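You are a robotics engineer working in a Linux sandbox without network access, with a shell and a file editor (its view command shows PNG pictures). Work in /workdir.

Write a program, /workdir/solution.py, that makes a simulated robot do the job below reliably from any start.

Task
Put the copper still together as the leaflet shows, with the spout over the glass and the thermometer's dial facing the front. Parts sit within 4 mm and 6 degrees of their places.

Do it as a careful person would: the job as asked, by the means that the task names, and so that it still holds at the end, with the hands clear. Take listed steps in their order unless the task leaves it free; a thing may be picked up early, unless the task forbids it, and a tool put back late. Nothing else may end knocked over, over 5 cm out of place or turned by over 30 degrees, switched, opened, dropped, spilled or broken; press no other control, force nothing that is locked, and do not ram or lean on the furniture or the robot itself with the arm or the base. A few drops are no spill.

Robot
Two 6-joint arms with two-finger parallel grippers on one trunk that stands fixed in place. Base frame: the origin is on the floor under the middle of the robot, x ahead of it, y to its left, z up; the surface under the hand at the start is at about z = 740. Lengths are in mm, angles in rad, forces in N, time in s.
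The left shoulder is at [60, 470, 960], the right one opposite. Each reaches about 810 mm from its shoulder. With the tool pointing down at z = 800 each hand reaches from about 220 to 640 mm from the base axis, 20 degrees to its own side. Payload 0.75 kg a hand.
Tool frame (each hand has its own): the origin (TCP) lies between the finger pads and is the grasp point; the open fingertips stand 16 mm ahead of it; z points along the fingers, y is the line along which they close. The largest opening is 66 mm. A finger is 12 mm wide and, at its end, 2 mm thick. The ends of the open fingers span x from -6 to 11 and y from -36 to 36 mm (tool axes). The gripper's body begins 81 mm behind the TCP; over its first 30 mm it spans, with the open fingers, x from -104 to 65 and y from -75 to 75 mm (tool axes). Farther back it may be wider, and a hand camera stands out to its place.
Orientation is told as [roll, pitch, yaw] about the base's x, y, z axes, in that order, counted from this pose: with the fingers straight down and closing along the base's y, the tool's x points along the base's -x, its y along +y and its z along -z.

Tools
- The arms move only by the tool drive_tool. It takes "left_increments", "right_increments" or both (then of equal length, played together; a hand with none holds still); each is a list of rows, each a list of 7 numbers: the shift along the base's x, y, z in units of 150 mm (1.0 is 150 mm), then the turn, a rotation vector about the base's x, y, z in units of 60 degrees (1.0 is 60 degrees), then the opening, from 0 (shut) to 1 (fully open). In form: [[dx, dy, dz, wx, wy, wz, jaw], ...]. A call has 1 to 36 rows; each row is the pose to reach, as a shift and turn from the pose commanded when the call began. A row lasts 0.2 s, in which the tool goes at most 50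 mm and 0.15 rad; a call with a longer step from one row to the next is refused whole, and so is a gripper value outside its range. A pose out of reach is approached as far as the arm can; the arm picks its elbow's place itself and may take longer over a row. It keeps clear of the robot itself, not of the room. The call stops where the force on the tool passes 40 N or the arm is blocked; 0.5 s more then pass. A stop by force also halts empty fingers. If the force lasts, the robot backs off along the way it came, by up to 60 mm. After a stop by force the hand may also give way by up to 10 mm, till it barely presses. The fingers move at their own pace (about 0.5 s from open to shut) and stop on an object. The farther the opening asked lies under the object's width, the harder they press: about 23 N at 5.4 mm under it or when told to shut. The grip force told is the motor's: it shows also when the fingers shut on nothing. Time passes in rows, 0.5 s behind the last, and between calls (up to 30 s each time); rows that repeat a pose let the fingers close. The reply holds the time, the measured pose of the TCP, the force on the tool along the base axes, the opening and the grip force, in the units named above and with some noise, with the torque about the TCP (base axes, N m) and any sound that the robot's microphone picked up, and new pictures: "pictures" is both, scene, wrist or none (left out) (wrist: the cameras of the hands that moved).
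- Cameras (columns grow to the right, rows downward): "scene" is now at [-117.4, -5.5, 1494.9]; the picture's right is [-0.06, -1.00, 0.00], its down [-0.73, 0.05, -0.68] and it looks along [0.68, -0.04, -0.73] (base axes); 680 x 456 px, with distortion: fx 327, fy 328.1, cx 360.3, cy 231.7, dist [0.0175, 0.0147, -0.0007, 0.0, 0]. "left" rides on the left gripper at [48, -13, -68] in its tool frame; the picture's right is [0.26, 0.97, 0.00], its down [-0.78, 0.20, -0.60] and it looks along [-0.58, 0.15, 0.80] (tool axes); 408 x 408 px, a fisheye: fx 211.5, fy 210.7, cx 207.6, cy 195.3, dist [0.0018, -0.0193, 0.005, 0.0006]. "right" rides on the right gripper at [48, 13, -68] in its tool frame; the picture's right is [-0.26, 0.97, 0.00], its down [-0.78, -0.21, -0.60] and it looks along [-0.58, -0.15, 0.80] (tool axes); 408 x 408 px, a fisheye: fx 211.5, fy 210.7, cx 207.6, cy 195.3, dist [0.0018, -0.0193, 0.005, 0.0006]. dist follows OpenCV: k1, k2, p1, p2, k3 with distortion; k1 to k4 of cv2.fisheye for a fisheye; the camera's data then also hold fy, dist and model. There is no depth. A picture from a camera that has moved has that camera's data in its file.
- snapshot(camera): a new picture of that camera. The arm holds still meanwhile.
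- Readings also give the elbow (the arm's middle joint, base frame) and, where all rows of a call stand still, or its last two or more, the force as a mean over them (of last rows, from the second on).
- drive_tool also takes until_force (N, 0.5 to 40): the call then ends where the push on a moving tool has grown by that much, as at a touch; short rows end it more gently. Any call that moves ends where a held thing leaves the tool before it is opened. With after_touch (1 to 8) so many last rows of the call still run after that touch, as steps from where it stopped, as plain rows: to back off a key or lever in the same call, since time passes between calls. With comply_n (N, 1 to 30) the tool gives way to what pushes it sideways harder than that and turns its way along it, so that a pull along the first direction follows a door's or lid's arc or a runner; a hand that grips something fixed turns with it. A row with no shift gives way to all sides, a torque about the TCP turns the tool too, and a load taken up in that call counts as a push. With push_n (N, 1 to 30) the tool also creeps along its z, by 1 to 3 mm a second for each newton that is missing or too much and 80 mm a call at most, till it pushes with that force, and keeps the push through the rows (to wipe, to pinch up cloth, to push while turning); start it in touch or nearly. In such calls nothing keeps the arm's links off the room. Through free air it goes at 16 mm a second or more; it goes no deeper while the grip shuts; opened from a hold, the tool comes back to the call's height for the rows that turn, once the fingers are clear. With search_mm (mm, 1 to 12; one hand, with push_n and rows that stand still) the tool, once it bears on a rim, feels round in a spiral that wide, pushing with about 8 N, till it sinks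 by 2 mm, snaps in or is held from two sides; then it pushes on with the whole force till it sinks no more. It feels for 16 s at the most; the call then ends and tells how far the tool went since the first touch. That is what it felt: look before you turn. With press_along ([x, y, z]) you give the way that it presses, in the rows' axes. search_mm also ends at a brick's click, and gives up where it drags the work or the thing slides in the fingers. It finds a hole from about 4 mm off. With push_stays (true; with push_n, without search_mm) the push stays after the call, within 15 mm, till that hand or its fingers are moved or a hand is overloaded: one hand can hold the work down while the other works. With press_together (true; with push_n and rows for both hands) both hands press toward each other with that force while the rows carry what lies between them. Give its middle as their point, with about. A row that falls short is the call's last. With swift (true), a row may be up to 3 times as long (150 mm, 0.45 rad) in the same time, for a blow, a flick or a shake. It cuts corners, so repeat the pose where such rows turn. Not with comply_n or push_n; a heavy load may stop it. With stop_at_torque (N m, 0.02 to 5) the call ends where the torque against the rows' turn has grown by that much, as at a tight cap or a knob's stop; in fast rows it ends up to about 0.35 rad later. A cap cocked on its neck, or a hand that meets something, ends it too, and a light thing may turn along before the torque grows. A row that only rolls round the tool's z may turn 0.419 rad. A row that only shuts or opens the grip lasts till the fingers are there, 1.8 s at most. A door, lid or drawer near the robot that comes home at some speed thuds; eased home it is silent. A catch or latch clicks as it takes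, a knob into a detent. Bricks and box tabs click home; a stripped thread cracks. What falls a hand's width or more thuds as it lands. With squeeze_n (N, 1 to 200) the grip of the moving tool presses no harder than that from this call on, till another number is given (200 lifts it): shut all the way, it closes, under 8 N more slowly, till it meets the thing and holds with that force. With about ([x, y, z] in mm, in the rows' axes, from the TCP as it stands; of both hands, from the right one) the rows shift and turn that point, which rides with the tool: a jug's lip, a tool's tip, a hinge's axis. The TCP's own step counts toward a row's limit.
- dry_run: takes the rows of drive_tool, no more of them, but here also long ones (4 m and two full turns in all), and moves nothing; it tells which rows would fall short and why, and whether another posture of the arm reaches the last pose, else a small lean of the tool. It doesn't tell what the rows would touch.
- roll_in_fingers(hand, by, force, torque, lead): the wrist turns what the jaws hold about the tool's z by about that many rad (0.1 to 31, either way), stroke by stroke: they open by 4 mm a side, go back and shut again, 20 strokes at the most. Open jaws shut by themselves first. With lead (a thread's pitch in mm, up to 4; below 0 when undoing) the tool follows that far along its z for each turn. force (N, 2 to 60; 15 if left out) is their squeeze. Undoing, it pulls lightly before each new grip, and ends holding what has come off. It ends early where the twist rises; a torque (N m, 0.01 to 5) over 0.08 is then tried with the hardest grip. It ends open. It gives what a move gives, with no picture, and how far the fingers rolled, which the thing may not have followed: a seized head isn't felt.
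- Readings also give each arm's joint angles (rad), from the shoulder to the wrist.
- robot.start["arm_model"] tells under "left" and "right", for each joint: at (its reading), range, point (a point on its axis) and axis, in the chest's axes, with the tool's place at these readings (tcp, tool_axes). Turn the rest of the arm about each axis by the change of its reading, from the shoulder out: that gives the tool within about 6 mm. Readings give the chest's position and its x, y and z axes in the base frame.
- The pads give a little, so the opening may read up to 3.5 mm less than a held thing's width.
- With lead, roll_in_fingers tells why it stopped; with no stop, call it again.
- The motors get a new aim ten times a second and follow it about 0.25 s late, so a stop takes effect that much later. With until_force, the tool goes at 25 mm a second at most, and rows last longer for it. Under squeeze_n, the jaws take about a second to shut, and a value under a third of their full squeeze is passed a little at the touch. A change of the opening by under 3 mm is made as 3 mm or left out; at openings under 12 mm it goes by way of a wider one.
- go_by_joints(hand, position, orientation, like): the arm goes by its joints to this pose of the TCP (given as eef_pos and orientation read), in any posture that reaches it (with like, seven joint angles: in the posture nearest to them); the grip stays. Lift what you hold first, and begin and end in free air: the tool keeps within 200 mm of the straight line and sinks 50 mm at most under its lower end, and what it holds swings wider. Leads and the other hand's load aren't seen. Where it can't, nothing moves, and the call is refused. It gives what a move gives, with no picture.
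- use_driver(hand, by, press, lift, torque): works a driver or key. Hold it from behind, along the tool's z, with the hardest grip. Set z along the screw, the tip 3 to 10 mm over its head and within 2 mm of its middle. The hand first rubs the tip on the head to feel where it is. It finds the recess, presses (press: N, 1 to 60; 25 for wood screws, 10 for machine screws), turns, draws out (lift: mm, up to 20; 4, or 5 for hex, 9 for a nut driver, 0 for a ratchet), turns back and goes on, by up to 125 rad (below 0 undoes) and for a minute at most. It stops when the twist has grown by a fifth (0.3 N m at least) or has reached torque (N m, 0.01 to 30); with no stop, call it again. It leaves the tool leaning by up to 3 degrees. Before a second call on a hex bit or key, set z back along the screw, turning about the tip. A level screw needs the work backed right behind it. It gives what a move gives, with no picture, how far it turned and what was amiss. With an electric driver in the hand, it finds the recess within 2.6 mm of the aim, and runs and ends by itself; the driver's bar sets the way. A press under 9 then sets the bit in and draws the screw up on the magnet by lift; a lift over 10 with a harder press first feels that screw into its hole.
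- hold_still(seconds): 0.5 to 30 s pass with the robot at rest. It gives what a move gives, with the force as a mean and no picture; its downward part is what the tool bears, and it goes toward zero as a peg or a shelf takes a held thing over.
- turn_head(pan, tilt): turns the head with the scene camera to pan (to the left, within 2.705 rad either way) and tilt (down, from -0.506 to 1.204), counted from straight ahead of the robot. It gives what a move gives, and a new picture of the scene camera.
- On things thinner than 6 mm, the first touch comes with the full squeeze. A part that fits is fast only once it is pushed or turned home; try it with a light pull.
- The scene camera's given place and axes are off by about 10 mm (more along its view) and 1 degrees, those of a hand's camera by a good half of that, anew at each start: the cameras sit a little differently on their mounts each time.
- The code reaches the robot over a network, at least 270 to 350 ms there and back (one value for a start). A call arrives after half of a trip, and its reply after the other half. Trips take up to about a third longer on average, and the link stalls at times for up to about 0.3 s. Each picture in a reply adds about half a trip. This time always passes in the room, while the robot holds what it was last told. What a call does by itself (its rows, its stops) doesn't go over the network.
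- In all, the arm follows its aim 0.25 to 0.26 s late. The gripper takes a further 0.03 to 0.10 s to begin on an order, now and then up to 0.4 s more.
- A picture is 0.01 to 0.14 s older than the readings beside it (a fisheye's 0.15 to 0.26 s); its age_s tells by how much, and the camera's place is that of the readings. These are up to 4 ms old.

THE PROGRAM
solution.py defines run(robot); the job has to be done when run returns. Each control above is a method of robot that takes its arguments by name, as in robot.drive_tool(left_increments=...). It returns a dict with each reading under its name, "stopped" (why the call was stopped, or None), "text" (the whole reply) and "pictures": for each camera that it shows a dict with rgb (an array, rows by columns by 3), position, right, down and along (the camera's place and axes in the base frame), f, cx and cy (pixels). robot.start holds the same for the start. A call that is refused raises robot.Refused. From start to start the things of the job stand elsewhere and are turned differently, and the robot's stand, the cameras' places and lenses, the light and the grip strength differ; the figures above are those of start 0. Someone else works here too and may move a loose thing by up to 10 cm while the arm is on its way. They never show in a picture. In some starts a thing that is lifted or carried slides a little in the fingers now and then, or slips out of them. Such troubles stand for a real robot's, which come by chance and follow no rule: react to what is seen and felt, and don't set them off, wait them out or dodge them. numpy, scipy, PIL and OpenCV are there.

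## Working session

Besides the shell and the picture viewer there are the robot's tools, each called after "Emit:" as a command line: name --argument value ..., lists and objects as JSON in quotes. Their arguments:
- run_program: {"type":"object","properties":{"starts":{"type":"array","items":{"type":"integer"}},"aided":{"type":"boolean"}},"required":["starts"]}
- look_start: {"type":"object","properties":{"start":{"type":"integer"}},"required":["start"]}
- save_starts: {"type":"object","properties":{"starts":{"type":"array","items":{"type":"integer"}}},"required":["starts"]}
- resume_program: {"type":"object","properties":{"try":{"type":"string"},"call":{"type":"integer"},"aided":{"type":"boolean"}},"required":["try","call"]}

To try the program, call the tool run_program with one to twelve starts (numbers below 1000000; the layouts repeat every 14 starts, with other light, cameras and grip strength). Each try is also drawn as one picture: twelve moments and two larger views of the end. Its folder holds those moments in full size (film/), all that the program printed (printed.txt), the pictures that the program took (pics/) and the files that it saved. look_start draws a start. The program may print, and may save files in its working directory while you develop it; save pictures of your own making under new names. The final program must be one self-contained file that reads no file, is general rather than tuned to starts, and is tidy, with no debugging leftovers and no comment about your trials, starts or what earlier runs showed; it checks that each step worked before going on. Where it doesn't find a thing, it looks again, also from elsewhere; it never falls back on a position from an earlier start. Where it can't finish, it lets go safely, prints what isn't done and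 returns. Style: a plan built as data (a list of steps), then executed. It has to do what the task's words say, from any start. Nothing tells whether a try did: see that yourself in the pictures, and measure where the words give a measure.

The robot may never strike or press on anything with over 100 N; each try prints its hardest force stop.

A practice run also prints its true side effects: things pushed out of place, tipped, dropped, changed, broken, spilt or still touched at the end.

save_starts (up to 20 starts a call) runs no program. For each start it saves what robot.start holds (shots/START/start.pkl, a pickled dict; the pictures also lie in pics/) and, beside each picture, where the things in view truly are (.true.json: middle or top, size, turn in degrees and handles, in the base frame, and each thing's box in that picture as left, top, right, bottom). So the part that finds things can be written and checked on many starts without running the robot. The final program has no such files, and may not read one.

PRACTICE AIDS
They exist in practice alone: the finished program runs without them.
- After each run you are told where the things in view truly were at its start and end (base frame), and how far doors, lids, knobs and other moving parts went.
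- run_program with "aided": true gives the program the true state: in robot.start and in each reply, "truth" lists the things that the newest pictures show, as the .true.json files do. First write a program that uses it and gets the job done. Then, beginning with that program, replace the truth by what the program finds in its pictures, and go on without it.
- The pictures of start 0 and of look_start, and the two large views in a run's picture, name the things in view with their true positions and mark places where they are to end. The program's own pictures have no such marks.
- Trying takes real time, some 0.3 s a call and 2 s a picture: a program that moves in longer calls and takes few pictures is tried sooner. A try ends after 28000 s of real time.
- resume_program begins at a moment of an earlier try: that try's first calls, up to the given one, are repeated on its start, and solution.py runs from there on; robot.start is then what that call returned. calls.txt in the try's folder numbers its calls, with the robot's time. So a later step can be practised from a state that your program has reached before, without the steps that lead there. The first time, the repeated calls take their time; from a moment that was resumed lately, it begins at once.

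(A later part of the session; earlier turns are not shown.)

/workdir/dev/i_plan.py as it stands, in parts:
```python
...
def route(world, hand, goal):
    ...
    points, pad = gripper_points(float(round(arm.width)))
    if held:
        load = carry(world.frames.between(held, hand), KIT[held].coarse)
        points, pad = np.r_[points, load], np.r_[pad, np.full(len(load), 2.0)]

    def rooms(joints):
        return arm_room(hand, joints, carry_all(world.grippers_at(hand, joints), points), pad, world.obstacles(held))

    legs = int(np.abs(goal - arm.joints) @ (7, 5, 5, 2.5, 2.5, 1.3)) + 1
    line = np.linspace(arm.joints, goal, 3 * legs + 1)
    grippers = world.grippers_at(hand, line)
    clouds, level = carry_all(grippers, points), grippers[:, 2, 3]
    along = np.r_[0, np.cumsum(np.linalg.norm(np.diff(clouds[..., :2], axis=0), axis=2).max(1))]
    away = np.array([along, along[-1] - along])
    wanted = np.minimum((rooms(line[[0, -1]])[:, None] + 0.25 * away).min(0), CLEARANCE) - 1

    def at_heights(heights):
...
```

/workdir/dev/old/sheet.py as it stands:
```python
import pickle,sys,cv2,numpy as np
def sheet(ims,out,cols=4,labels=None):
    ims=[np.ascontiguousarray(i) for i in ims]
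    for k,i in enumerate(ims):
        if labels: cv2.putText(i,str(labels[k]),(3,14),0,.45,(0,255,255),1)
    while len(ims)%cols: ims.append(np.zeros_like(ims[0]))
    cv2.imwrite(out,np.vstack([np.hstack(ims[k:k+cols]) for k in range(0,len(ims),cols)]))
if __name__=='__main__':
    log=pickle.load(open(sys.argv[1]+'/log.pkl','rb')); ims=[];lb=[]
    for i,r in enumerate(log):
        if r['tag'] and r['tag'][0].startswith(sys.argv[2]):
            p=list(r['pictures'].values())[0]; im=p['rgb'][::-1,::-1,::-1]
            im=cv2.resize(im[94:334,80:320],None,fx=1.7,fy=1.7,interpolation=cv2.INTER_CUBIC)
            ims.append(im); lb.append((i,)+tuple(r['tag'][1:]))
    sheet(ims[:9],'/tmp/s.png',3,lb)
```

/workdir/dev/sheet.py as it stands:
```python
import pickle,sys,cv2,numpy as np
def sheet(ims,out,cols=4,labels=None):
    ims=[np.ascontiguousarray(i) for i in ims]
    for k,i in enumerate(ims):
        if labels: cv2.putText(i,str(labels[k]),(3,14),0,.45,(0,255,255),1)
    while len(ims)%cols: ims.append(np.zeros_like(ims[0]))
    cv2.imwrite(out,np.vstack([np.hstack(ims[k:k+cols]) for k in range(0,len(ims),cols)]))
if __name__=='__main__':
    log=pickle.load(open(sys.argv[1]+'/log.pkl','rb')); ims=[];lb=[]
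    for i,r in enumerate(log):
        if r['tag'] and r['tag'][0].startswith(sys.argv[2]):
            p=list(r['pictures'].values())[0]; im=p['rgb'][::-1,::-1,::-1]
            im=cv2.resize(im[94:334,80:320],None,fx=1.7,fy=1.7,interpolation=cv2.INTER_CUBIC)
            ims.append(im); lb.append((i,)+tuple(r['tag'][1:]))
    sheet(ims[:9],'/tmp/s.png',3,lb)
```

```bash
w.drop('pot'); t=time.time(); print(w.find(p,'pot',w.centre('pot'),130),time.time()-t,w.centre('pot'),w.place('pot')[:3,:3],DEVS['truth']['pot'])
cv2.imwrite('../pics/s.png',drawn(p))
for q in route(w,'left',PARKED['left']): print(w.grippers_at('left',q)[:3,3],q*10)
E
python3 t18.py
```

```text
leaflet 96; base 96; pot 50; bucket 96; head 10; holder 96; burner 10; glass 10; trivet 36; pipe 96; thermometer 50; 0.4303724765777588 [[ -1.   -0.    0.  -85. ]
 [  0.   -1.    0.    0. ]
 [  0.    0.    1.   63.5]
 [  0.    0.    0.    1. ]]
0.29590296745300293
[329.6 327.  869. ] [-3.7  1.4 21.2 -1.9 10.6 -8.1]
[329.6 327.  869. ] [-3.7  1.4 21.2 -1.9 10.6 -8.1]
[342.  314.7 869. ] [-4.1  1.7 20.6 -1.7 10.6 -6.6]
[353.7 301.6 870.1] [-4.4  2.1 20.  -1.5 10.7 -5.1]
[364.8 287.8 871.2] [-4.7  2.4 19.4 -1.3 10.8 -3.5]
[375.  273.1 872.1] [-5.1  2.7 18.8 -1.1 10.8 -2. ]
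[384.5 257.7 872.7] [-5.4  3.1 18.2 -1.  10.9 -0.5]
[393.1 241.6 873.2] [-5.7  3.4 17.7 -0.8 11.   1. ]
[400.8 224.9 873.5] [-6.1  3.8 17.1 -0.6 11.   2.5]
[407.5 207.5 873.7] [-6.4  4.1 16.5 -0.4 11.1  4. ]
[413.2 189.5 873.8] [-6.8  4.4 15.9 -0.2 11.1  5.5]
[417.7 171.1 873.9] [-7.1  4.8 15.3 -0.1 11.2  7.1]
[421.1 152.2 873.9] [-7.4  5.1 14.8  0.1 11.2  8.6]
[423.4 133.  873.9] [-7.8  5.4 14.2  0.3 11.3 10.1]
[424.4 113.6 873.8] [-8.1  5.8 13.6  0.5 11.4 11.6]
[424.1  93.9 913.1] [-8.4  5.7 12.4  0.7 12.5 13.1]
[422.6  74.2 913.1] [-8.8  6.  11.8  0.9 12.5 14.6]
[419.7  54.5 932.2] [-9.1  6.2 10.8  1.  13.1 16.1]
[415.6  34.9 932.2] [-9.5  6.6 10.3  1.2 13.1 17.7]
[410.1  15.5 931.8] [-9.8  6.9  9.7  1.4 13.2 19.2]
[403.3  -3.5 948.4] [-10.1   7.2   8.6   1.6  13.8  20.8]
[395.3 -22.1 948.4] [-10.5   7.6   8.    1.7  13.8  22.3]
[385.5 -39.3 948.4] [-10.8   7.9   7.5   1.9  13.8  23.8]
[373.  -52.7 946.8] [-11.2   7.9   7.5   2.1  13.6  25.3]
[375.6 -57.6 922.7] [-11.2   8.3   7.7   2.1  13.1  25.2]
        trial pot 0.51 sup 0.12 n 260 [407.   72.8 739.9] [ 11.1   0.9 -17.1] yaw 89.3 tilt 0.1/90
        trial pot 0.61 sup 0.22 n 260 [406.6  72.7 740. ] [ 10.7   0.7 -17. ] yaw -9.8 tilt 0.1/90
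        trial pot 0.52 sup 0.13 n 260 [409.1  72.  740. ] [ 13.2   0.  -17. ] yaw 45.6 tilt 0.0/90
        trial pot 0.60 sup 0.22 n 260 [407.3  72.7 740. ] [ 11.3   0.8 -17. ] yaw -9.8 tilt 0.1/90
        trial pot 0.47 sup 0.16 n 260 [395.1  90.3 740. ] [ -0.9  18.3 -17. ] yaw -20.8 tilt 0.1/90
        trial pot 0.48 sup 0.17 n 260 [395.4  89.9 740.1] [ -0.6  18.  -16.9] yaw -34.9 tilt 0.1/90
        trial pot 0.47 sup 0.10 n 260 [403.2  77.6 740. ] [  7.2   5.7 -17. ] yaw -81.5 tilt 0.1/90
        trial pot 0.55 sup 0.16 n 260 [408.7  72.3 740. ] [ 12.7   0.4 -17. ] yaw -41.8 tilt 0.0/90
        trial pot 1.21 sup 0.79 n 227 [398.   30.6 794.7] [ 8.1  2.2 -5. ] yaw 1.1 tilt 88.4/90
        trial pot 1.23 sup 0.81 n 234 [397.8  30.9 794.7] [ 7.9  2.4 -3.5] yaw 2.7 tilt 86.4/90
        trial pot 1.05 sup 0.65 n 238 [398.6  31.3 792.3] [ 8.2  2.7 -3.7] yaw -5.0 tilt 83.5/90
        trial pot 1.05 sup 0.64 n 248 [398.5  32.  791.4] [ 8.7  3.4 -5.8] yaw -2.8 tilt 85.0/90
        trial pot 1.17 sup 0.75 n 234 [398.4  30.6 794.9] [ 8.5  2.1 -5.8] yaw 0.2 tilt 89.6/90
        trial pot 1.08 sup 0.67 n 249 [398.4  32.1 791.3] [ 8.8  3.5 -5.8] yaw -0.5 tilt 85.0/90
        trial pot 0.73 sup 0.35 n 219 [415.8  79.1 834.3] [  1.3 -11.7  -1.9] yaw -39.3 tilt 143.2/90
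        trial pot 0.66 sup 0.27 n 173 [416.2  88.8 825.3] [ 1.7 -8.5 -6.6] yaw -81.9 tilt 134.6/90
        trial pot 1.01 sup 0.61 n 227 [396.8  31.2 795.7] [ 8.7  2.5 -6.6] yaw -2.0 tilt 91.7/90
        trial pot 0.78 sup 0.40 n 230 [431.4  98.4 803.9] [  9.    0.1 -20.6] yaw -25.1 tilt 122.2/90
        trial pot 1.26 sup 0.84 n 239 [398.2  30.7 794.1] [ 8.1  2.3 -5.3] yaw 1.7 tilt 88.0/90
        trial pot 0.73 sup 0.36 n 238 [406.6  96.6 784.7] [  6.  -19.  -12.9] yaw -4.6 tilt 85.5/90
        trial pot 0.71 sup 0.33 n 210 [417.5  80.  833.7] [  0.9 -12.6  -0.3] yaw -39.2 tilt 138.6/90
        trial pot 0.69 sup 0.32 n 260 [425.3  99.5 776.5] [  5.   -7.6 -13.7] yaw -31.3 tilt 75.8/90
        trial pot 0.60 sup 0.25 n 180 [372.   55.9 845.5] [  8.3 -20.1  14.9] yaw 109.0 tilt 132.2/90
        trial pot 1.05 sup 0.64 n 236 [398.3  31.7 790.7] [ 9.3  3.  -7. ] yaw -3.1 tilt 85.7/90
        trial pot 0.81 sup 0.43 n 210 [432.7  98.3 804. ] [  9.4   0.8 -20.3] yaw -23.1 tilt 121.9/90
        trial pot 0.69 sup 0.32 n 219 [433.7 101.7 794.4] [  8.   -1.5 -15.1] yaw -34.9 tilt 101.3/90
        trial pot 0.81 sup 0.41 n 260 [399.   39.1 776.2] [ 8.   6.6 -6.1] yaw -10.1 tilt 64.8/90
        trial pot 0.70 sup 0.34 n 230 [404.9  93.6 809.4] [  6.3 -16.1 -14.1] yaw -4.0 tilt 120.8/90
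True 10.22638988494873 [404.2  74.7 797.1] [[ 0.8 -0.6  0.1]
 [-0.1  0.1  1. ]
 [-0.6 -0.8  0. ]] {'name': 'copper pot', 'centre': [396.0, 72.0, 801.0], 'size': [158.0, 118.0, 88.0], 'yaw': -8.0, 'tilt': 90, 'foot_top_z': [708.0, 894.0]}
[ 338.     2.8 1063.9] [-11.6   5.8   7.4   2.8  16.5  22. ]
[ 369.1   30.8 1066.9] [-10.8   5.5   7.8   2.7  16.5  21.3]
[ 397.4   60.9 1069.8] [-10.    5.2   8.1   2.6  16.5  20.6]
[ 422.7   92.8 1072.5] [-9.2  5.   8.4  2.5 16.5 19.9]
[ 445.1  126.3 1075.1] [-8.4  4.7  8.7  2.3 16.5 19.1]
[ 464.3  160.9 1077.5] [-7.6  4.5  9.1  2.2 16.5 18.4]
[ 480.3  196.5 1079.8] [-6.8  4.2  9.4  2.1 16.5 17.7]
[ 493.1  232.7 1082. ] [-6.   3.9  9.7  1.9 16.5 16.9]
[ 502.8  269.2 1084. ] [-5.2  3.7 10.   1.8 16.5 16.2]
[ 509.2  305.8 1085.9] [-4.4  3.4 10.4  1.7 16.5 15.5]
[ 512.6  342.1 1087.6] [-3.6  3.1 10.7  1.6 16.5 14.7]
[ 513.   377.9 1089.2] [-2.8  2.9 11.   1.4 16.5 14. ]
[ 510.5  413.  1090.7] [-2.   2.6 11.3  1.3 16.5 13.3]
[ 505.1  447.1 1092. ] [-1.2  2.4 11.6  1.2 16.5 12.6]
[ 497.2  479.9 1093.2] [-0.4  2.1 12.   1.  16.5 11.8]
[ 486.8  511.3 1094.3] [ 0.4  1.8 12.3  0.9 16.5 11.1]
[ 474.2  541.1 1095.2] [ 1.2  1.6 12.6  0.8 16.5 10.4]
[ 459.5  569.1 1095.9] [ 2.   1.3 12.9  0.6 16.5  9.6]
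[ 442.9  595.2 1096.5] [ 2.8  1.  13.2  0.5 16.5  8.9]
[ 424.7  619.3 1097. ] [ 3.6  0.8 13.5  0.4 16.5  8.2]
[ 405.   641.3 1097.3] [ 4.4  0.5 13.9  0.3 16.5  7.5]
[ 384.2  661.1 1097.5] [ 5.2  0.3 14.2  0.1 16.5  6.7]
[ 362.4  678.6 1097.5] [ 6.   0.  14.5  0.  16.5  6. ]
[ 362.4  678.6 1097.5] [ 6.   0.  14.5  0.  16.5  6. ]
```

```bash
cd /workdir/dev; sed -i 's/@ (7, 5, 5, 2.5, 2.5, 1.3))/@ (4, 3, 3, 1.3, 1.3, 0.6))/' i_plan.py
cat > lg.sh <<'E'
#!/bin/bash
# brief log of runs matching the prefix
for d in /workdir/runs/$1*; do echo "== $d"; grep -E "^(STEP|HITCH|STOP|SOUND|END|Trace|[A-Za-z]*Error|  File|  plan|  check)" $d/out.txt | cut -c1-${2:-150}; done
E
chmod +x lg.sh
```

```text
(no output)
```

Emit:
run_program --starts '[2,8,10]' --aided true

```text
start 2: the program ran to its end; ended at 220 s after 67 calls; force stops 0; side effects: none; picture: runs/014_start2/film.png
truly, at the start (base frame, mm): still base middle [452.0, -56.0, 779.0], turned 0.0 degrees; spirit burner middle [623.0, 147.0, 758.0], turned 140.0 degrees; iron trivet middle [526.0, 309.0, 769.0], turned 143.0 degrees; copper pot middle [322.0, 326.0, 784.0], turned -116.0 degrees; onion head middle [725.0, 322.0, 779.0], turned -59.0 degrees; tasting glass middle [404.0, -383.0, 764.0], turned -124.0 degrees; cooling bucket middle [445.0, -262.0, 792.0], turned 70.0 degrees; swan neck pipe middle [635.0, -257.0, 799.0], turned -80.0 degrees; dial thermometer middle [706.0, -367.0, 766.0], turned -138.0 degrees; pipe holder middle [640.0, -284.0, 770.0], turned -80.0 degrees
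truly, at the end (base frame, mm): still base middle [452.0, -56.0, 779.0], turned 0.0 degrees; spirit burner middle [623.0, 147.0, 758.0], turned 140.0 degrees; iron trivet middle [526.0, 309.0, 769.0], turned 143.0 degrees; copper pot middle [322.0, 326.0, 784.0], turned -116.0 degrees; onion head middle [725.0, 322.0, 779.0], turned -59.0 degrees; tasting glass middle [404.0, -383.0, 764.0], turned -124.0 degrees; cooling bucket middle [445.0, -262.0, 792.0], turned 70.0 degrees; swan neck pipe middle [635.0, -257.0, 799.0], turned -80.0 degrees; dial thermometer middle [706.0, -367.0, 766.0], turned -138.0 degrees
Not done: put the burner in its place
Not done: put the trivet in its place
Not done: put the pot in its place
Not done: put the head in its place
Not done: put the glass in its place
Not done: put the bucket in its place
Not done: put the pipe in its place
Not done: put the thermometer in its place
Not done: check the whole still

start 8: the program ran to its end; ended at 1186 s after 514 calls; force stops 0; side effects: none; picture: runs/014_start8/film.png
truly, at the start (base frame, mm): still base middle [377.0, 28.0, 779.0], turned -2.0 degrees; spirit burner middle [432.0, 461.0, 758.0], turned -178.0 degrees; iron trivet middle [679.0, 289.0, 769.0], turned 89.0 degrees; copper pot middle [440.0, 310.0, 784.0], turned -10.0 degrees; onion head middle [649.0, 513.0, 779.0], turned -146.0 degrees; tasting glass middle [544.0, -252.0, 764.0], turned -9.0 degrees; cooling bucket middle [484.0, -152.0, 792.0], turned -5.0 degrees; swan neck pipe middle [650.0, -186.0, 799.0], turned -91.0 degrees; dial thermometer middle [642.0, -344.0, 766.0], turned -40.0 degrees; pipe holder middle [650.0, -213.0, 770.0], turned -91.0 degrees
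truly, at the end (base frame, mm): still base middle [377.0, 28.0, 779.0], turned -2.0 degrees; iron trivet middle [291.0, 35.0, 777.0], turned -2.0 degrees; copper pot middle [292.0, 32.0, 842.0], turned -1.0 degrees; onion head middle [298.0, 182.0, 779.0], turned 83.0 degrees; tasting glass middle [544.0, -252.0, 764.0], turned -9.0 degrees; cooling bucket middle [484.0, -152.0, 792.0], turned -5.0 degrees; swan neck pipe middle [650.0, -186.0, 799.0], turned -91.0 degrees; dial thermometer middle [642.0, -344.0, 766.0], turned -40.0 degrees
Not done: put the pot in its place
Not done: put the head in its place
Not done: put the glass in its place
Not done: put the bucket in its place
Not done: put the pipe in its place
Not done: put the thermometer in its place
Not done: check the whole still

start 10: the program ran to its end; ended at 691 s after 357 calls; force stops 0; side effects: none; picture: runs/014_start10/film.png
truly, at the start (base frame, mm): still base middle [470.0, -5.0, 779.0], turned 0.0 degrees; spirit burner middle [348.0, 368.0, 758.0], turned 48.0 degrees; iron trivet middle [646.0, 315.0, 769.0], turned 52.0 degrees; copper pot middle [410.0, 226.0, 784.0], turned 147.0 degrees; onion head middle [618.0, 483.0, 779.0], turned 138.0 degrees; tasting glass middle [515.0, -407.0, 764.0], turned -67.0 degrees; cooling bucket middle [399.0, -285.0, 792.0], turned -12.0 degrees; swan neck pipe middle [594.0, -256.0, 799.0], turned -86.0 degrees; dial thermometer middle [650.0, -432.0, 746.0], turned -5.0 degrees; pipe holder middle [596.0, -283.0, 770.0], turned -86.0 degrees
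truly, at the end (base frame, mm): still base middle [470.0, -5.0, 779.0], turned 0.0 degrees; spirit burner middle [387.0, -4.0, 774.0], turned -62.0 degrees; iron trivet middle [384.0, -3.0, 777.0], turned 0.0 degrees; copper pot middle [384.0, -6.0, 842.0], turned -1.0 degrees; onion head middle [618.0, 483.0, 779.0], turned 138.0 degrees; tasting glass middle [515.0, -407.0, 764.0], turned -67.0 degrees; cooling bucket middle [399.0, -285.0, 792.0], turned -12.0 degrees; swan neck pipe middle [594.0, -256.0, 799.0], turned -86.0 degrees; dial thermometer middle [650.0, -432.0, 746.0], turned -5.0 degrees
Not done: put the pot in its place
Not done: put the head in its place
Not done: put the glass in its place
Not done: put the bucket in its place
Not done: put the pipe in its place
Not done: put the thermometer in its place
Not done: check the whole still
```

```bash
cd /workdir/dev; ./lg.sh 014 | awk '!(/^STEP/ && p==$4$5$6) || 1' | head -120; tail -12 ../runs/014_start2/out.txt | cut -c1-200
```

```text
== /workdir/runs/014_start10
STEP c0 t0 find the base and the parts unsure: ['base', 'pot', 'bucket', 'head', 'holder', 'burner', 'glass', 'trivet', 'pipe', 'thermometer']
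STEP c23 t55 put the burner in its place unsure: ['base', 'pot', 'bucket', 'head', 'holder', 'burner', 'glass', 'trivet', 'pipe', 'thermometer']
  check burner 377.6 mm 0.0 deg; in base [-123.6  375.3   -0.2] true [-122.   373.     0.5] yaw 48 tilt 0
  plan burner: left cost 0.8 (direct 0.8) width 47.6 swivel 0 tilt 0
  check trivet 415.6 mm 52.1 deg; in base [178.2 321.6   0.2] true [178.8 317.8   0.5] yaw 52 tilt 0
STEP c87 t252 put the trivet in its place unsure: ['glass']
  check trivet 415.6 mm 52.1 deg; in base [178.2 321.6   0.2] true [178.8 317.8   0.5] yaw 52 tilt 0
  plan trivet: left cost 0.0 (direct 0.0) width 3.6 swivel 0 tilt 0
  check pot 241.2 mm 32.3 deg; in base [-61.8 231.4  -0.3] true [-60.  231.    0.5] yaw 147 tilt 0
STEP c112 t303 put the pot in its place unsure: []
  check pot 241.2 mm 32.3 deg; in base [-61.8 231.4  -0.3] true [-60.  231.    0.5] yaw 147 tilt 0
  plan pot: left cost 0.1 (direct 0.1) width 52.2 swivel 0 tilt 8
STEP c137 t342 put the pot in its place unsure: []
  check pot 5.6 mm 2.5 deg; in base [-84.4  -1.1  57.8] true [-84.   -1.   58.5] yaw -3 tilt 0
  plan pot: right cost 0.0 (direct 0.0) width 52.2 swivel 0 tilt 7
STEP c166 t388 put the pot in its place unsure: []
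  check pot 5.5 mm 0.5 deg; in base [-85.    0.4  58. ] true [-84.    1.   58.5] yaw 0 tilt 0
  plan pot: right cost 0.0 (direct 0.0) width 52.2 swivel 0 tilt 8
STEP c194 t427 put the pot in its place unsure: []
  check pot 4.7 mm 0.9 deg; in base [-84.6  -0.2  58.7] true [-84.   -1.   58.5] yaw 0 tilt 0
  plan pot: left cost 0.0 (direct 0.0) width 52.2 swivel 0 tilt 7
STEP c216 t465 put the pot in its place unsure: []
  check pot 5.9 mm 0.3 deg; in base [-85.1   2.8  58.3] true [-84.    2.   58.5] yaw 0 tilt 0
  plan pot: left cost 0.0 (direct 0.0) width 52.2 swivel 0 tilt 8
STEP c237 t498 put the pot in its place unsure: []
  check pot 5.4 mm 0.8 deg; in base [-82.6   0.6  58.2] true [-82.    1.   58.5] yaw 0 tilt 0
  plan pot: right cost 0.0 (direct 0.0) width 52.2 swivel 0 tilt 7
STEP c262 t539 put the pot in its place unsure: []
  check pot 5.5 mm 0.6 deg; in base [-84.5  -2.4  58.4] true [-84.   -2.   58.5] yaw 0 tilt 0
  plan pot: right cost 0.0 (direct 0.0) width 52.2 swivel 0 tilt 8
STEP c281 t569 put the pot in its place unsure: []
  check pot 4.5 mm 1.0 deg; in base [-83.7   1.3  59.1] true [-84.    0.   58.5] yaw 0 tilt 0
  plan pot: left cost 0.0 (direct 0.0) width 52.2 swivel 0 tilt 7
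STEP c310 t614 put the pot in its place unsure: []
  check pot 3.3 mm 2.0 deg; in base [-84.1  -0.3  60.1] true [-84.    0.   58.5] yaw 2 tilt 0
  plan pot: right cost 0.0 (direct 0.0) width 52.2 swivel 0 tilt 8
STEP c337 t658 put the pot in its place unsure: []
  check pot 5.9 mm 0.6 deg; in base [-86.2  -1.7  58.2] true [-86.   -2.   58.5] yaw -1 tilt 0
  plan pot: right cost 0.0 (direct 0.0) width 52.2 swivel 0 tilt 8
  check head 557.4 mm 0.0 deg; in base [146.2 490.1  -1.4] true [148.  488.    0.5] yaw 138 tilt 0
  check glass 412.1 mm 0.1 deg; in base [  45.8 -402.8    1.4] true [  45.  -402.     0.5] yaw -67 tilt 0
  check bucket 321.3 mm 12.1 deg; in base [ -91.  -277.3    1.6] true [ -91.1 -275.7    0.5] yaw -12 tilt 0
  check pipe 372.1 mm 30.4 deg; in base [ 125.1 -251.4   12.5] true [ 124. -251.   12.] yaw -86 tilt 0
  check thermometer 261.8 mm 86.3 deg; in base [ 180.4 -436.     8.5] true [ 180.7 -418.5    6.5] yaw -5 tilt 90
  check burner 2.0 mm 2.2 deg; in base [-83.8   0.7  17.7] true [-83.    1.   16.5] yaw -62 tilt 0
  check trivet 1.3 mm 0.5 deg; in base [-83.8  -0.5   8.1] true [-86.   -1.5   8.5] yaw 0 tilt 0
  check pot 4.2 mm 0.6 deg; in base [-85.7   0.1  59.5] true [-86.   -1.   58.5] yaw -1 tilt 0
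  check head 557.4 mm 0.0 deg; in base [146.2 490.1  -1.4] true [148.  488.    0.5] yaw 138 tilt 0
  check glass 412.1 mm 0.1 deg; in base [  45.8 -402.8    1.4] true [  45.  -402.     0.5] yaw -67 tilt 0
  check bucket 321.3 mm 12.1 deg; in base [ -91.  -277.3    1.6] true [ -91.1 -275.7    0.5] yaw -12 tilt 0
  check pipe 372.1 mm 30.4 deg; in base [ 125.1 -251.4   12.5] true [ 124. -251.   12.] yaw -86 tilt 0
  check thermometer 261.8 mm 86.3 deg; in base [ 180.4 -436.     8.5] true [ 180.7 -418.5    6.5] yaw -5 tilt 90
END clock 690.4 real 751 cpu 54
== /workdir/runs/014_start2
STEP c0 t0 find the base and the parts unsure: ['base', 'pot', 'bucket', 'head', 'holder', 'burner', 'glass', 'trivet', 'pipe', 'thermometer']
STEP c23 t57 put the burner in its place unsure: ['base', 'pot', 'bucket', 'head', 'holder', 'burner', 'glass', 'trivet', 'pipe', 'thermometer']
HITCH the right arm has no free way
  check burner 328.8 mm 0.0 deg; in base [173.1 203.1   0.3] true [171.  203.    0.5] yaw 140 tilt 0
STEP c64 t207 put the burner in its place unsure: ['thermometer']
HITCH the right arm has no free way
  check burner 328.8 mm 0.0 deg; in base [173.1 203.1   0.3] true [171.  203.    0.5] yaw 140 tilt 0
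STEP c66 t212 put the burner in its place unsure: ['thermometer']
HITCH the right arm has no free way
  check burner 328.8 mm 0.0 deg; in base [173.1 203.1   0.3] true [171.  203.    0.5] yaw 140 tilt 0
STEP c66 t212 put the burner in its place unsure: ['thermometer']
HITCH the right arm has no free way
  check burner 328.8 mm 0.0 deg; in base [173.1 203.1   0.3] true [171.  203.    0.5] yaw 140 tilt 0
STEP c66 t212 put the burner in its place unsure: ['thermometer']
HITCH the right arm has no free way
  check burner 328.8 mm 0.0 deg; in base [173.1 203.1   0.3] true [171.  203.    0.5] yaw 140 tilt 0
STEP c66 t212 put the burner in its place unsure: ['thermometer']
HITCH the right arm has no free way
  check burner 328.8 mm 0.0 deg; in base [173.1 203.1   0.3] true [171.  203.    0.5] yaw 140 tilt 0
STEP c66 t212 put the burner in its place unsure: ['thermometer']
HITCH the right arm has no free way
  check burner 328.8 mm 0.0 deg; in base [173.1 203.1   0.3] true [171.  203.    0.5] yaw 140 tilt 0
STEP c66 t212 put the burner in its place unsure: ['thermometer']
HITCH the right arm has no free way
  check burner 328.8 mm 0.0 deg; in base [173.1 203.1   0.3] true [171.  203.    0.5] yaw 140 tilt 0
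STEP c66 t212 put the burner in its place unsure: ['thermometer']
HITCH the right arm has no free way
  check burner 328.8 mm 0.0 deg; in base [173.1 203.1   0.3] true [171.  203.    0.5] yaw 140 tilt 0
STEP c66 t212 put the burner in its place unsure: ['thermometer']
HITCH the right arm has no free way
  check burner 328.8 mm 0.0 deg; in base [173.1 203.1   0.3] true [171.  203.    0.5] yaw 140 tilt 0
  check trivet 403.6 mm 22.7 deg; in base [ 77.9 369.2   0.2] true [ 76.1 367.8   0.5] yaw 143 tilt 0
  check pot 213.7 mm 63.4 deg; in base [-128.1  384.2    0.2] true [-130.   382.     0.5] yaw -116 tilt 0
  check head 410.7 mm 0.0 deg; in base [276.6 378.7   0.2] true [273.  378.    0.5] yaw -59 tilt 0
  check glass 375.2 mm 0.1 deg; in base [ -50.5 -327.8    0.2] true [ -48.  -327.     0.5] yaw -124 tilt 0
  check bucket 247.6 mm 63.4 deg; in base [ -15.9 -225.9    0.2] true [ -14.  -225.3    0.5] yaw 70 tilt 0
  check pipe 287.6 mm 41.9 deg; in base [ 182.3 -202.6   12.2] true [ 183. -201.   12.] yaw -80 tilt 0
  check burner 328.8 mm 0.0 deg; in base [173.1 203.1   0.3] true [171.  203.    0.5] yaw 140 tilt 0
  check trivet 403.6 mm 22.7 deg; in base [ 77.9 369.2   0.2] true [ 76.1 367.8   0.5] yaw 143 tilt 0
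  check pot 213.7 mm 63.4 deg; in base [-128.1  384.2    0.2] true [-130.   382.     0.5] yaw -116 tilt 0
  check head 410.7 mm 0.0 deg; in base [276.6 378.7   0.2] true [273.  378.    0.5] yaw -59 tilt 0
  check glass 375.2 mm 0.1 deg; in base [ -50.5 -327.8    0.2] true [ -48.  -327.     0.5] yaw -124 tilt 0
  check bucket 247.6 mm 63.4 deg; in base [ -15.9 -225.9    0.2] true [ -14.  -225.3    0.5] yaw 70 tilt 0
  check pipe 287.6 mm 41.9 deg; in base [ 182.3 -202.6   12.2] true [ 183. -201.   12.] yaw -80 tilt 0
END clock 220.2 real 183 cpu 27
== /workdir/runs/014_start8
STEP c0 t0 find the base and the parts unsure: ['base', 'pot', 'bucket', 'head', 'holder', 'burner', 'glass', 'trivet', 'pipe', 'thermometer']
STEP c23 t55 put the burner in its place unsure: ['base', 'pot', 'bucket', 'head', 'holder', 'burner', 'glass', 'trivet', 'pipe', 'thermometer']
  plan burner: left cost 0.8 (direct 0.8) width 47.6 swivel 0 tilt 0
STOP right stopped in row 31 (right hand): the arm was blocked; the commanded pose is now the measured one []
HITCH the right arm was stopped
STEP c178 t582 put the burner in its place unsure: ['base', 'glass', 'thermometer']
STOP right None ['right hand out of reach, approached as far as the arm can: row 2 (row 2: joint 3, 5 at its end (1 is at the shoulder); short by 4.0 
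HITCH the right arm was stopped
STEP c179 t584 put the burner in its place unsure: ['base', 'glass', 'thermometer']
STOP right None ['right hand out of reach, approached as far as the arm can: row 2 (row 2: joint 3, 5 at its end (1 is at the shoulder); short by 5.0 
HITCH the right arm was stopped
STEP c180 t585 put the burner in its place unsure: ['base', 'glass', 'thermometer']
STOP right None ['right hand out of reach, approached as far as the arm can: row 2 (row 2: joint 3, 5 at its end (1 is at the shoulder); short by 4.0 
HITCH the right arm was stopped
STEP c181 t586 put the burner in its place unsure: ['base', 'glass', 'thermometer']
STOP right None ['right hand out of reach, approached as far as the arm can: row 2 (row 2: joint 3, 5 at its end (1 is at the shoulder); short by 6.0 
HITCH the right arm was stopped
STEP c182 t588 put the burner in its place unsure: ['base', 'glass', 'thermometer']
STOP right None ['right hand out of reach, approached as far as the arm can: row 2 (row 2: joint 5 at its end (1 is at the shoulder); short by 4.0 mm 
  check head 410.7 mm 0.0 deg; in base [276.6 378.7   0.2] true [273.  378.    0.5] yaw -59 tilt 0
  check glass 375.2 mm 0.1 deg; in base [ -50.5 -327.8    0.2] true [ -48.  -327.     0.5] yaw -124 tilt 0
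  check bucket 247.6 mm 63.4 deg; in base [ -15.9 -225.9    0.2] true [ -14.  -225.3    0.5] yaw 70 tilt 0
  check pipe 287.6 mm 41.9 deg; in base [ 182.3 -202.6   12.2] true [ 183. -201.   12.] yaw -80 tilt 0
  check burner 328.8 mm 0.0 deg; in base [173.1 203.1   0.3] true [171.  203.    0.5] yaw 140 tilt 0
  check trivet 403.6 mm 22.7 deg; in base [ 77.9 369.2   0.2] true [ 76.1 367.8   0.5] yaw 143 tilt 0
  check pot 213.7 mm 63.4 deg; in base [-128.1  384.2    0.2] true [-130.   382.     0.5] yaw -116 tilt 0
  check head 410.7 mm 0.0 deg; in base [276.6 378.7   0.2] true [273.  378.    0.5] yaw -59 tilt 0
  check glass 375.2 mm 0.1 deg; in base [ -50.5 -327.8    0.2] true [ -48.  -327.     0.5] yaw -124 tilt 0
  check bucket 247.6 mm 63.4 deg; in base [ -15.9 -225.9    0.2] true [ -14.  -225.3    0.5] yaw 70 tilt 0
  check pipe 287.6 mm 41.9 deg; in base [ 182.3 -202.6   12.2] true [ 183. -201.   12.] yaw -80 tilt 0
END clock 220.2 real 183 cpu 27
```

```bash
cd /workdir/runs; grep -E "confirm|dial|^STEP|HITCH" 014_start2/out.txt | head -22 | cut -c1-150; echo; grep -E "confirm|dial|^STEP|HITCH|STOP|approach|closed" 014_start8/out.txt | sed -n '1,62p' | cut -c1-150 | awk '{k=$1$2$3$4; if(k!=p) print; p=k}'
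```

```text
STEP c0 t0 find the base and the parts unsure: ['base', 'pot', 'bucket', 'head', 'holder', 'burner', 'glass', 'trivet', 'pipe', 'thermometer']
STEP c23 t57 put the burner in its place unsure: ['base', 'pot', 'bucket', 'head', 'holder', 'burner', 'glass', 'trivet', 'pipe', 'thermometer']
    confirm base: seen True moved 0.2 0.0 settled True [10.6 -2.   0.5] yaw 0.7 tilt 0.0/0
    confirm pot: seen True moved 0.7 0.5 settled True [ 6.9 -1.7  0. ] yaw -0.1 tilt 0.0/0
    confirm pot: seen True moved 0.3 0.2 settled True [ 6.7 -1.6  0. ] yaw 0.1 tilt 0.0/0
    confirm bucket: seen True moved 0.4 1.9 settled True [ 13.1 -40.3   0. ] yaw -132.9 tilt 0.0/0
    confirm head: seen True moved 4.2 0.0 settled True [7.  2.3 0. ] yaw 0.0 tilt 0.0/0
    confirm head: seen True moved 0.4 0.0 settled True [7.3 2.5 0. ] yaw -0.0 tilt 0.0/0
    confirm holder: seen True moved 0.2 0.0 settled True [12.1 -1.2  0. ] yaw 0.6 tilt 0.0/0
    confirm burner: seen True moved 2.0 0.0 settled True [8.7 0.5 0. ] yaw -0.0 tilt 0.0/0
    confirm burner: seen True moved 0.4 0.0 settled True [8.6 0.8 0.1] yaw 0.0 tilt 0.0/0
    confirm glass: seen True moved 1.0 0.0 settled True [11.4 -2.8  0. ] yaw 0.0 tilt 0.0/0
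    confirm glass: seen False moved 0.2 0.0 settled True [11.2 -2.9  0. ] yaw 0.0 tilt 0.0/0
    confirm glass: seen True moved 0.8 0.0 settled True [10.4 -3.   0. ] yaw 0.0 tilt 0.1/0
    confirm trivet: seen True moved 0.1 0.0 settled True [ 5.7  0.6 -0. ] yaw 0.5 tilt 0.1/0
    confirm pipe: seen True moved 0.4 0.0 settled True [11.1 -0.5  0.5] yaw 0.5 tilt 0.0/0
    confirm thermometer: seen True moved 102.6 63.7 settled False [90.4 73.8 -0.5] yaw -18.6 tilt 0.0/0
HITCH the right arm has no free way
STEP c64 t207 put the burner in its place unsure: ['thermometer']
    confirm thermometer: seen False moved 0.4 3.0 settled False [90.5 74.1 -0.5] yaw -15.7 tilt 0.0/0
HITCH the right arm has no free way
STEP c66 t212 put the burner in its place unsure: ['thermometer']

STEP c0 t0 find the base and the parts unsure: ['base', 'pot', 'bucket', 'head', 'holder', 'burner', 'glass', 'trivet', 'pipe', 'thermometer']
STEP c23 t55 put the burner in its place unsure: ['base', 'pot', 'bucket', 'head', 'holder', 'burner', 'glass', 'trivet', 'pipe', 'thermometer']
    confirm base: seen True moved 0.4 0.0 settled True [0.4 1.4 0.5] yaw 0.4 tilt 0.1/0
    confirm pot: seen True moved 0.2 0.0 settled True [0.8 2.2 0. ] yaw 0.4 tilt 0.0/0
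    confirm bucket: seen True moved 0.1 0.1 settled True [0.7 1.2 0. ] yaw 0.5 tilt 0.1/0
    confirm head: seen True moved 9.5 0.0 settled True [-0.7  5.1  0.1] yaw -0.0 tilt 0.0/0
    confirm holder: seen True moved 0.1 0.0 settled True [1.7 2.  0. ] yaw 0.2 tilt 0.1/0
    confirm burner: seen True moved 3.2 0.0 settled True [-2.   5.3  0. ] yaw -0.0 tilt 0.0/0
    confirm glass: seen True moved 0.3 0.0 settled True [1.4 3.3 0. ] yaw 0.0 tilt 0.0/0
    confirm trivet: seen False moved 0.5 0.0 settled True [-35.8 451.1   0. ] yaw 43.6 tilt 0.0/0
    confirm trivet: seen True moved 0.6 0.5 settled True [-2.6  6.7 -0. ] yaw 0.3 tilt 0.0/0
    confirm pipe: seen False moved 0.0 0.0 settled False [288.6 772.4 -50.2] yaw -147.5 tilt 90.0/0
    confirm pipe: seen True moved 1.1 0.6 settled True [0.7 5.2 0.5] yaw 0.6 tilt 0.0/0
    confirm thermometer: seen False moved 0.0 0.0 settled False [  17.8 1078.6  -20.2] yaw -62.6 tilt 90.0/0
    confirm thermometer: seen True moved 135.1 113.1 settled False [ 145.  1085.1   -0.5] yaw 41.0 tilt 0.0/0
    confirm thermometer: seen False moved 0.0 0.0 settled False [ 145.  1085.1   -0.5] yaw 41.0 tilt 0.0/0
      dial marks 0.177 size 0.76 side 1.0 odds -1.5 true: dial
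    confirm thermometer: seen True moved 11.8 5.6 settled False [-1.2 13.9 -1.2] yaw -3.7 tilt 62.6/0
      dial marks 0.190 size 0.90 side 1.0 odds -1.5 true: dial
    confirm thermometer: seen True moved 14.6 0.5 settled False [-2.5 12.8  1.8] yaw 0.0 tilt 62.7/0
      dial marks 0.028 size 0.36 side 1.0 odds 1.6 true: back
    confirm thermometer: seen True moved 0.0 0.8 settled False [-3.4  9.1  3.2] yaw 0.3 tilt 60.7/0
      dial marks 0.181 size 0.76 side 1.0 odds -1.5 true: dial
    confirm thermometer: seen True moved 11.0 5.1 settled False [ 1.9 14.3 -3.3] yaw -7.5 tilt 62.6/0
      dial marks 0.121 size 0.30 side 1.0 odds -1.5 true: dial
    confirm thermometer: seen True moved 13.0 2.2 settled False [-0.5 16.7 -2.3] yaw -5.1 tilt 62.7/0
      dial marks 0.127 size 0.30 side 1.0 odds -1.5 true: dial
      dial marks 0.123 size 0.31 side 1.0 odds -1.5 true: dial
    confirm thermometer: seen True moved 16.2 63.1 settled False [ 2.6  4.1 -0.5] yaw -5.2 tilt 0.0/0
      dial marks 0.107 size 0.25 side 1.0 odds -1.5 true: dial
    confirm thermometer: seen True moved 7.5 6.1 settled False [-3.2 11.3  1.9] yaw -8.3 tilt 64.0/0
STOP right stopped in row 31 (right hand): the arm was blocked; the commanded pose is now the measured one []
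```

```bash
cd /workdir/runs; grep -B1 -A0 -E "confirm (therm|bucket)" 014_start2/out.txt | cut -c1-170; grep -B2 -E "confirm therm" 014_start8/out.txt | grep '#' | cut -c1-150 | head -30;  grep -A3 -B3 "arm was blocked" 014_start8/out.txt | cut -c1-200
```

```text
   #11 c34 r righ 0.81/0.6 base 0.91/0.6 buck 0.73/0.4 hold 0.96/0.4 pipe 0.81/0.2 triv 0.79/0.3 bucket [ 13.1 -40.3   0. ] yaw -132.9 tilt 0.0/0
    confirm bucket: seen True moved 0.4 1.9 settled True [ 13.1 -40.3   0. ] yaw -132.9 tilt 0.0/0
--
   #22 c64 r righ 0.79/0.4 hold 0.90/0.7 pipe 0.94/0.2 base 0.90/0.7 thermometer [ 21.6  -8.5 -12.1] yaw -30.7 tilt 62.7/0
    confirm thermometer: seen True moved 102.6 63.7 settled False [90.4 73.8 -0.5] yaw -18.6 tilt 0.0/0
--
   #23 c66 r righ 0.84/0.5 hold 0.65/0.3 pipe 0.73/0.2 base 0.80/0.4 ther 0.42/0.9 thermometer [90.5 74.1 -0.5] yaw -15.7 tilt 0.0/0
    confirm thermometer: seen False moved 0.4 3.0 settled False [90.5 74.1 -0.5] yaw -15.7 tilt 0.0/0
   #40 c95 s base 0.68/0.1 pot 0.69/0.1 buck 0.80/0.1 head 0.62/0.1 hold 0.86/0.1 burn 0.86/0.1 glas 0.51/0.1 triv 0.62/0.1 pipe 0.77/0.2 ther 0.57/0.
   #41 c97 l left 0.80/0.2 thermometer [  17.8 1078.6  -20.2] yaw -62.6 tilt 90.0/0
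   #42 c99 l left 0.69/0.4 thermometer [  17.8 1078.6  -20.2] yaw -62.6 tilt 90.0/0
   #43 c101 s base 0.68/0.1 pot 0.70/0.1 buck 0.81/0.2 head 0.65/0.1 hold 0.84/0.1 burn 0.85/0.1 glas 0.49/0.1 triv 0.61/0.1 pipe 0.77/0.2 ther 0.54/0
   #44 c103 l left 0.81/0.2 thermometer [  20.3 1080.4  -20.2] yaw -67.2 tilt 90.0/0
   #45 c105 l left 0.87/0.2 head 0.92/0.1 triv 0.70/0.6 thermometer [  20.3 1080.3  -20.2] yaw -67.2 tilt 90.0/0
   #46 c107 s base 0.68/0.1 pot 0.69/0.1 buck 0.81/0.2 head 0.61/0.1 hold 0.85/0.1 burn 0.86/0.1 glas 0.49/0.1 triv 0.61/0.1 pipe 0.76/0.2 ther 0.50/0
   #47 c109 l left 0.87/0.2 head 0.83/0.5 thermometer [   4.6 1082.   -20.2] yaw -36.7 tilt 90.0/0
   #48 c111 l left 0.89/0.2 THER! 0.25/2.4 thermometer [ 145.  1085.1   -0.5] yaw 41.0 tilt 0.0/0
   #49 c113 l left 0.89/0.2 THER! 0.11/0.5 thermometer [ 145.  1085.1   -0.5] yaw 41.0 tilt 0.0/0
   #54 c123 l left 0.86/0.4 hold 0.87/0.6 base 0.48/0.9 buck 0.80/1.0
   #55 c126 r righ 0.85/0.2 HOLD! 0.07/0.6 pipe 0.72/0.8 THER! 0.13/0.7 thermometer [100.8 138.6 -12.1] yaw 2.2 tilt 62.7/0
   #56 c128 r righ 0.84/0.2 hold 0.58/0.7 pipe 0.83/0.6 THER! 0.17/0.8 thermometer [100.6 138.6 -12.1] yaw 2.2 tilt 62.7/0
   #59 c134 r righ 0.93/0.2 hold 0.80/0.5 pipe 0.82/0.4 ther 0.77/3.1 glas 0.82/0.6 buck 0.91/0.4 thermometer [-1.2 13.9 -1.2] yaw -3.7 tilt 62.6/0
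   #60 c136 r righ 0.92/0.1 hold 0.56/0.8 base 0.61/0.1 pipe 0.82/0.4 buck 0.76/0.6 ther 0.62/3.0 glas 0.36/0.5 thermometer [-2.9  9.8  3.2] yaw 1.3 t
   #61 c138 r righ 0.81/0.1 hold 0.83/0.4 base 0.57/0.6 pipe 0.76/0.2 buck 0.94/0.2 ther 0.78/3.7 glas 0.87/0.1 pot 0.76/0.3 thermometer [-2.5 12.8  1
   #62 c140 r righ 0.83/0.5 hold 0.64/0.8 pipe 0.84/0.3 ther 0.48/1.8 thermometer [-3.5  9.7  3.3] yaw -0.4 tilt 62.0/0
   #63 c142 r righ 0.82/0.2 hold 0.92/0.6 pipe 0.88/0.8 ther 0.68/1.1 thermometer [-3.5  9.2  3.3] yaw 0.6 tilt 61.5/0
   #64 c144 r righ 0.64/0.3 hold 0.96/0.5 pipe 0.78/0.8 ther 0.66/0.5 thermometer [-3.4  9.1  3.2] yaw 0.3 tilt 60.7/0
   #67 c151 r righ 0.92/0.1 hold 0.81/0.3 pipe 0.90/0.2 ther 0.72/2.9 glas 0.82/0.7 thermometer [ 1.9 14.3 -3.3] yaw -7.5 tilt 62.6/0
   #68 c153 r righ 0.91/0.1 hold 0.54/0.6 pipe 0.74/0.4 base 0.73/0.5 buck 0.76/0.5 ther 0.55/2.2 GLAS! 0.33/0.4 thermometer [-4.4  7.6 -3.1] yaw -9.6
   #69 c155 r righ 0.79/0.1 hold 0.77/0.6 BASE! 0.30/0.6 pipe 0.64/0.4 buck 0.82/0.5 ther 0.86/3.3 glas 0.69/0.3 thermometer [-0.5 16.7 -2.3] yaw -5.1
   #70 c157 r righ 0.87/0.1 hold 0.52/0.3 pipe 0.93/0.1 ther 0.49/1.3 thermometer [ 4.1 16.6 -0.6] yaw -3.5 tilt 62.7/0
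   #71 c159 r righ 0.61/0.2 hold 0.96/0.5 pipe 0.86/0.8 THER! 0.31/0.8 thermometer [ 4.1 16.6 -0.6] yaw -3.5 tilt 62.7/0
   #72 c162 r righ 0.78/0.2 hold 0.75/0.9 base 0.36/0.8 pipe 0.72/0.2 buck 0.81/0.6 ther 0.62/3.1 glas 0.58/0.3 thermometer [10.4  7.2 -1.4] yaw 2.7 t
   #73 c164 r righ 0.86/0.1 base 0.64/0.6 hold 0.75/0.3 pipe 0.72/0.2 buck 0.74/0.3 pot 0.57/0.4
   #74 c166 r righ 0.83/0.1 hold 0.95/0.4 pipe 0.90/0.4 buck 0.66/0.7 glas 0.70/0.3 THER! 0.11/0.9 thermometer [-75.  108.6 -12.1] yaw -77.9 tilt 62.7
   #75 c168 r righ 0.87/0.2 hold 0.87/0.9 pipe 0.89/0.2 glas 0.82/0.3 THER! 0.06/0.6 thermometer [ 26.2 -10.8 -12.1] yaw -2.2 tilt 62.7/0
   #76 c170 r righ 0.78/0.2 hold 0.75/0.4 base 0.39/0.7 pipe 0.70/0.5 buck 0.83/0.3 ther 0.76/2.0 glas 0.66/0.2 thermometer [ 2.6 24.  -8.2] yaw -9.7 
   #77 c172 r righ 0.90/0.0 hold 0.92/0.7 pipe 0.89/0.3 glas 0.80/0.6 ther 0.85/2.9 thermometer [ 4.2 10.  -3.8] yaw -3.5 tilt 61.0/0
   #79 c177 r righ 0.78/0.1 hold 0.67/1.4 base 0.39/0.5 pipe 0.74/0.3 buck 0.79/0.0 ther 0.86/1.9 pot 0.47/0.3 glas 0.69/0.4 thermometer [-3.2 11.3  1.9] yaw -8.3 tilt 64.0/0
    confirm thermometer: seen True moved 7.5 6.1 settled False [-3.2 11.3  1.9] yaw -8.3 tilt 64.0/0
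  plan burner: left cost 0.8 (direct 0.8) width 47.6 swivel 0 tilt 0
STOP right stopped in row 31 (right hand): the arm was blocked; the commanded pose is now the measured one []
HITCH the right arm was stopped
STEP c178 t582 put the burner in its place unsure: ['base', 'glass', 'thermometer']
STOP right None ['right hand out of reach, approached as far as the arm can: row 2 (row 2: joint 3, 5 at its end (1 is at the shoulder); short by 4.0 mm and 0.0 rad)']
```

```bash
cd /workdir/dev; cat > vs.py <<'E'
import sys,cv2,glob
from sheet import sheet
ims=[];lb=[];d=None
for a in sys.argv[1:]:
    if '_' in a: d=glob.glob('/workdir/runs/'+a.replace('_','_start'))[0]; continue
    ims.append(cv2.imread(f'{d}/v{int(a):03d}.jpg')); lb.append(d[-3:]+'#'+a)
k=len(ims); sz=816 if k<=2 else 600 if k<=4 else 470
sheet([cv2.resize(i,(sz,sz),interpolation=cv2.INTER_AREA) for i in ims],'/workdir/pics/s.png',min(k,2 if k<=4 else 3),lb)
E
python3 vs.py 014_2 11 22 014_8 59 60 62 79
```

```text
(no output)
```

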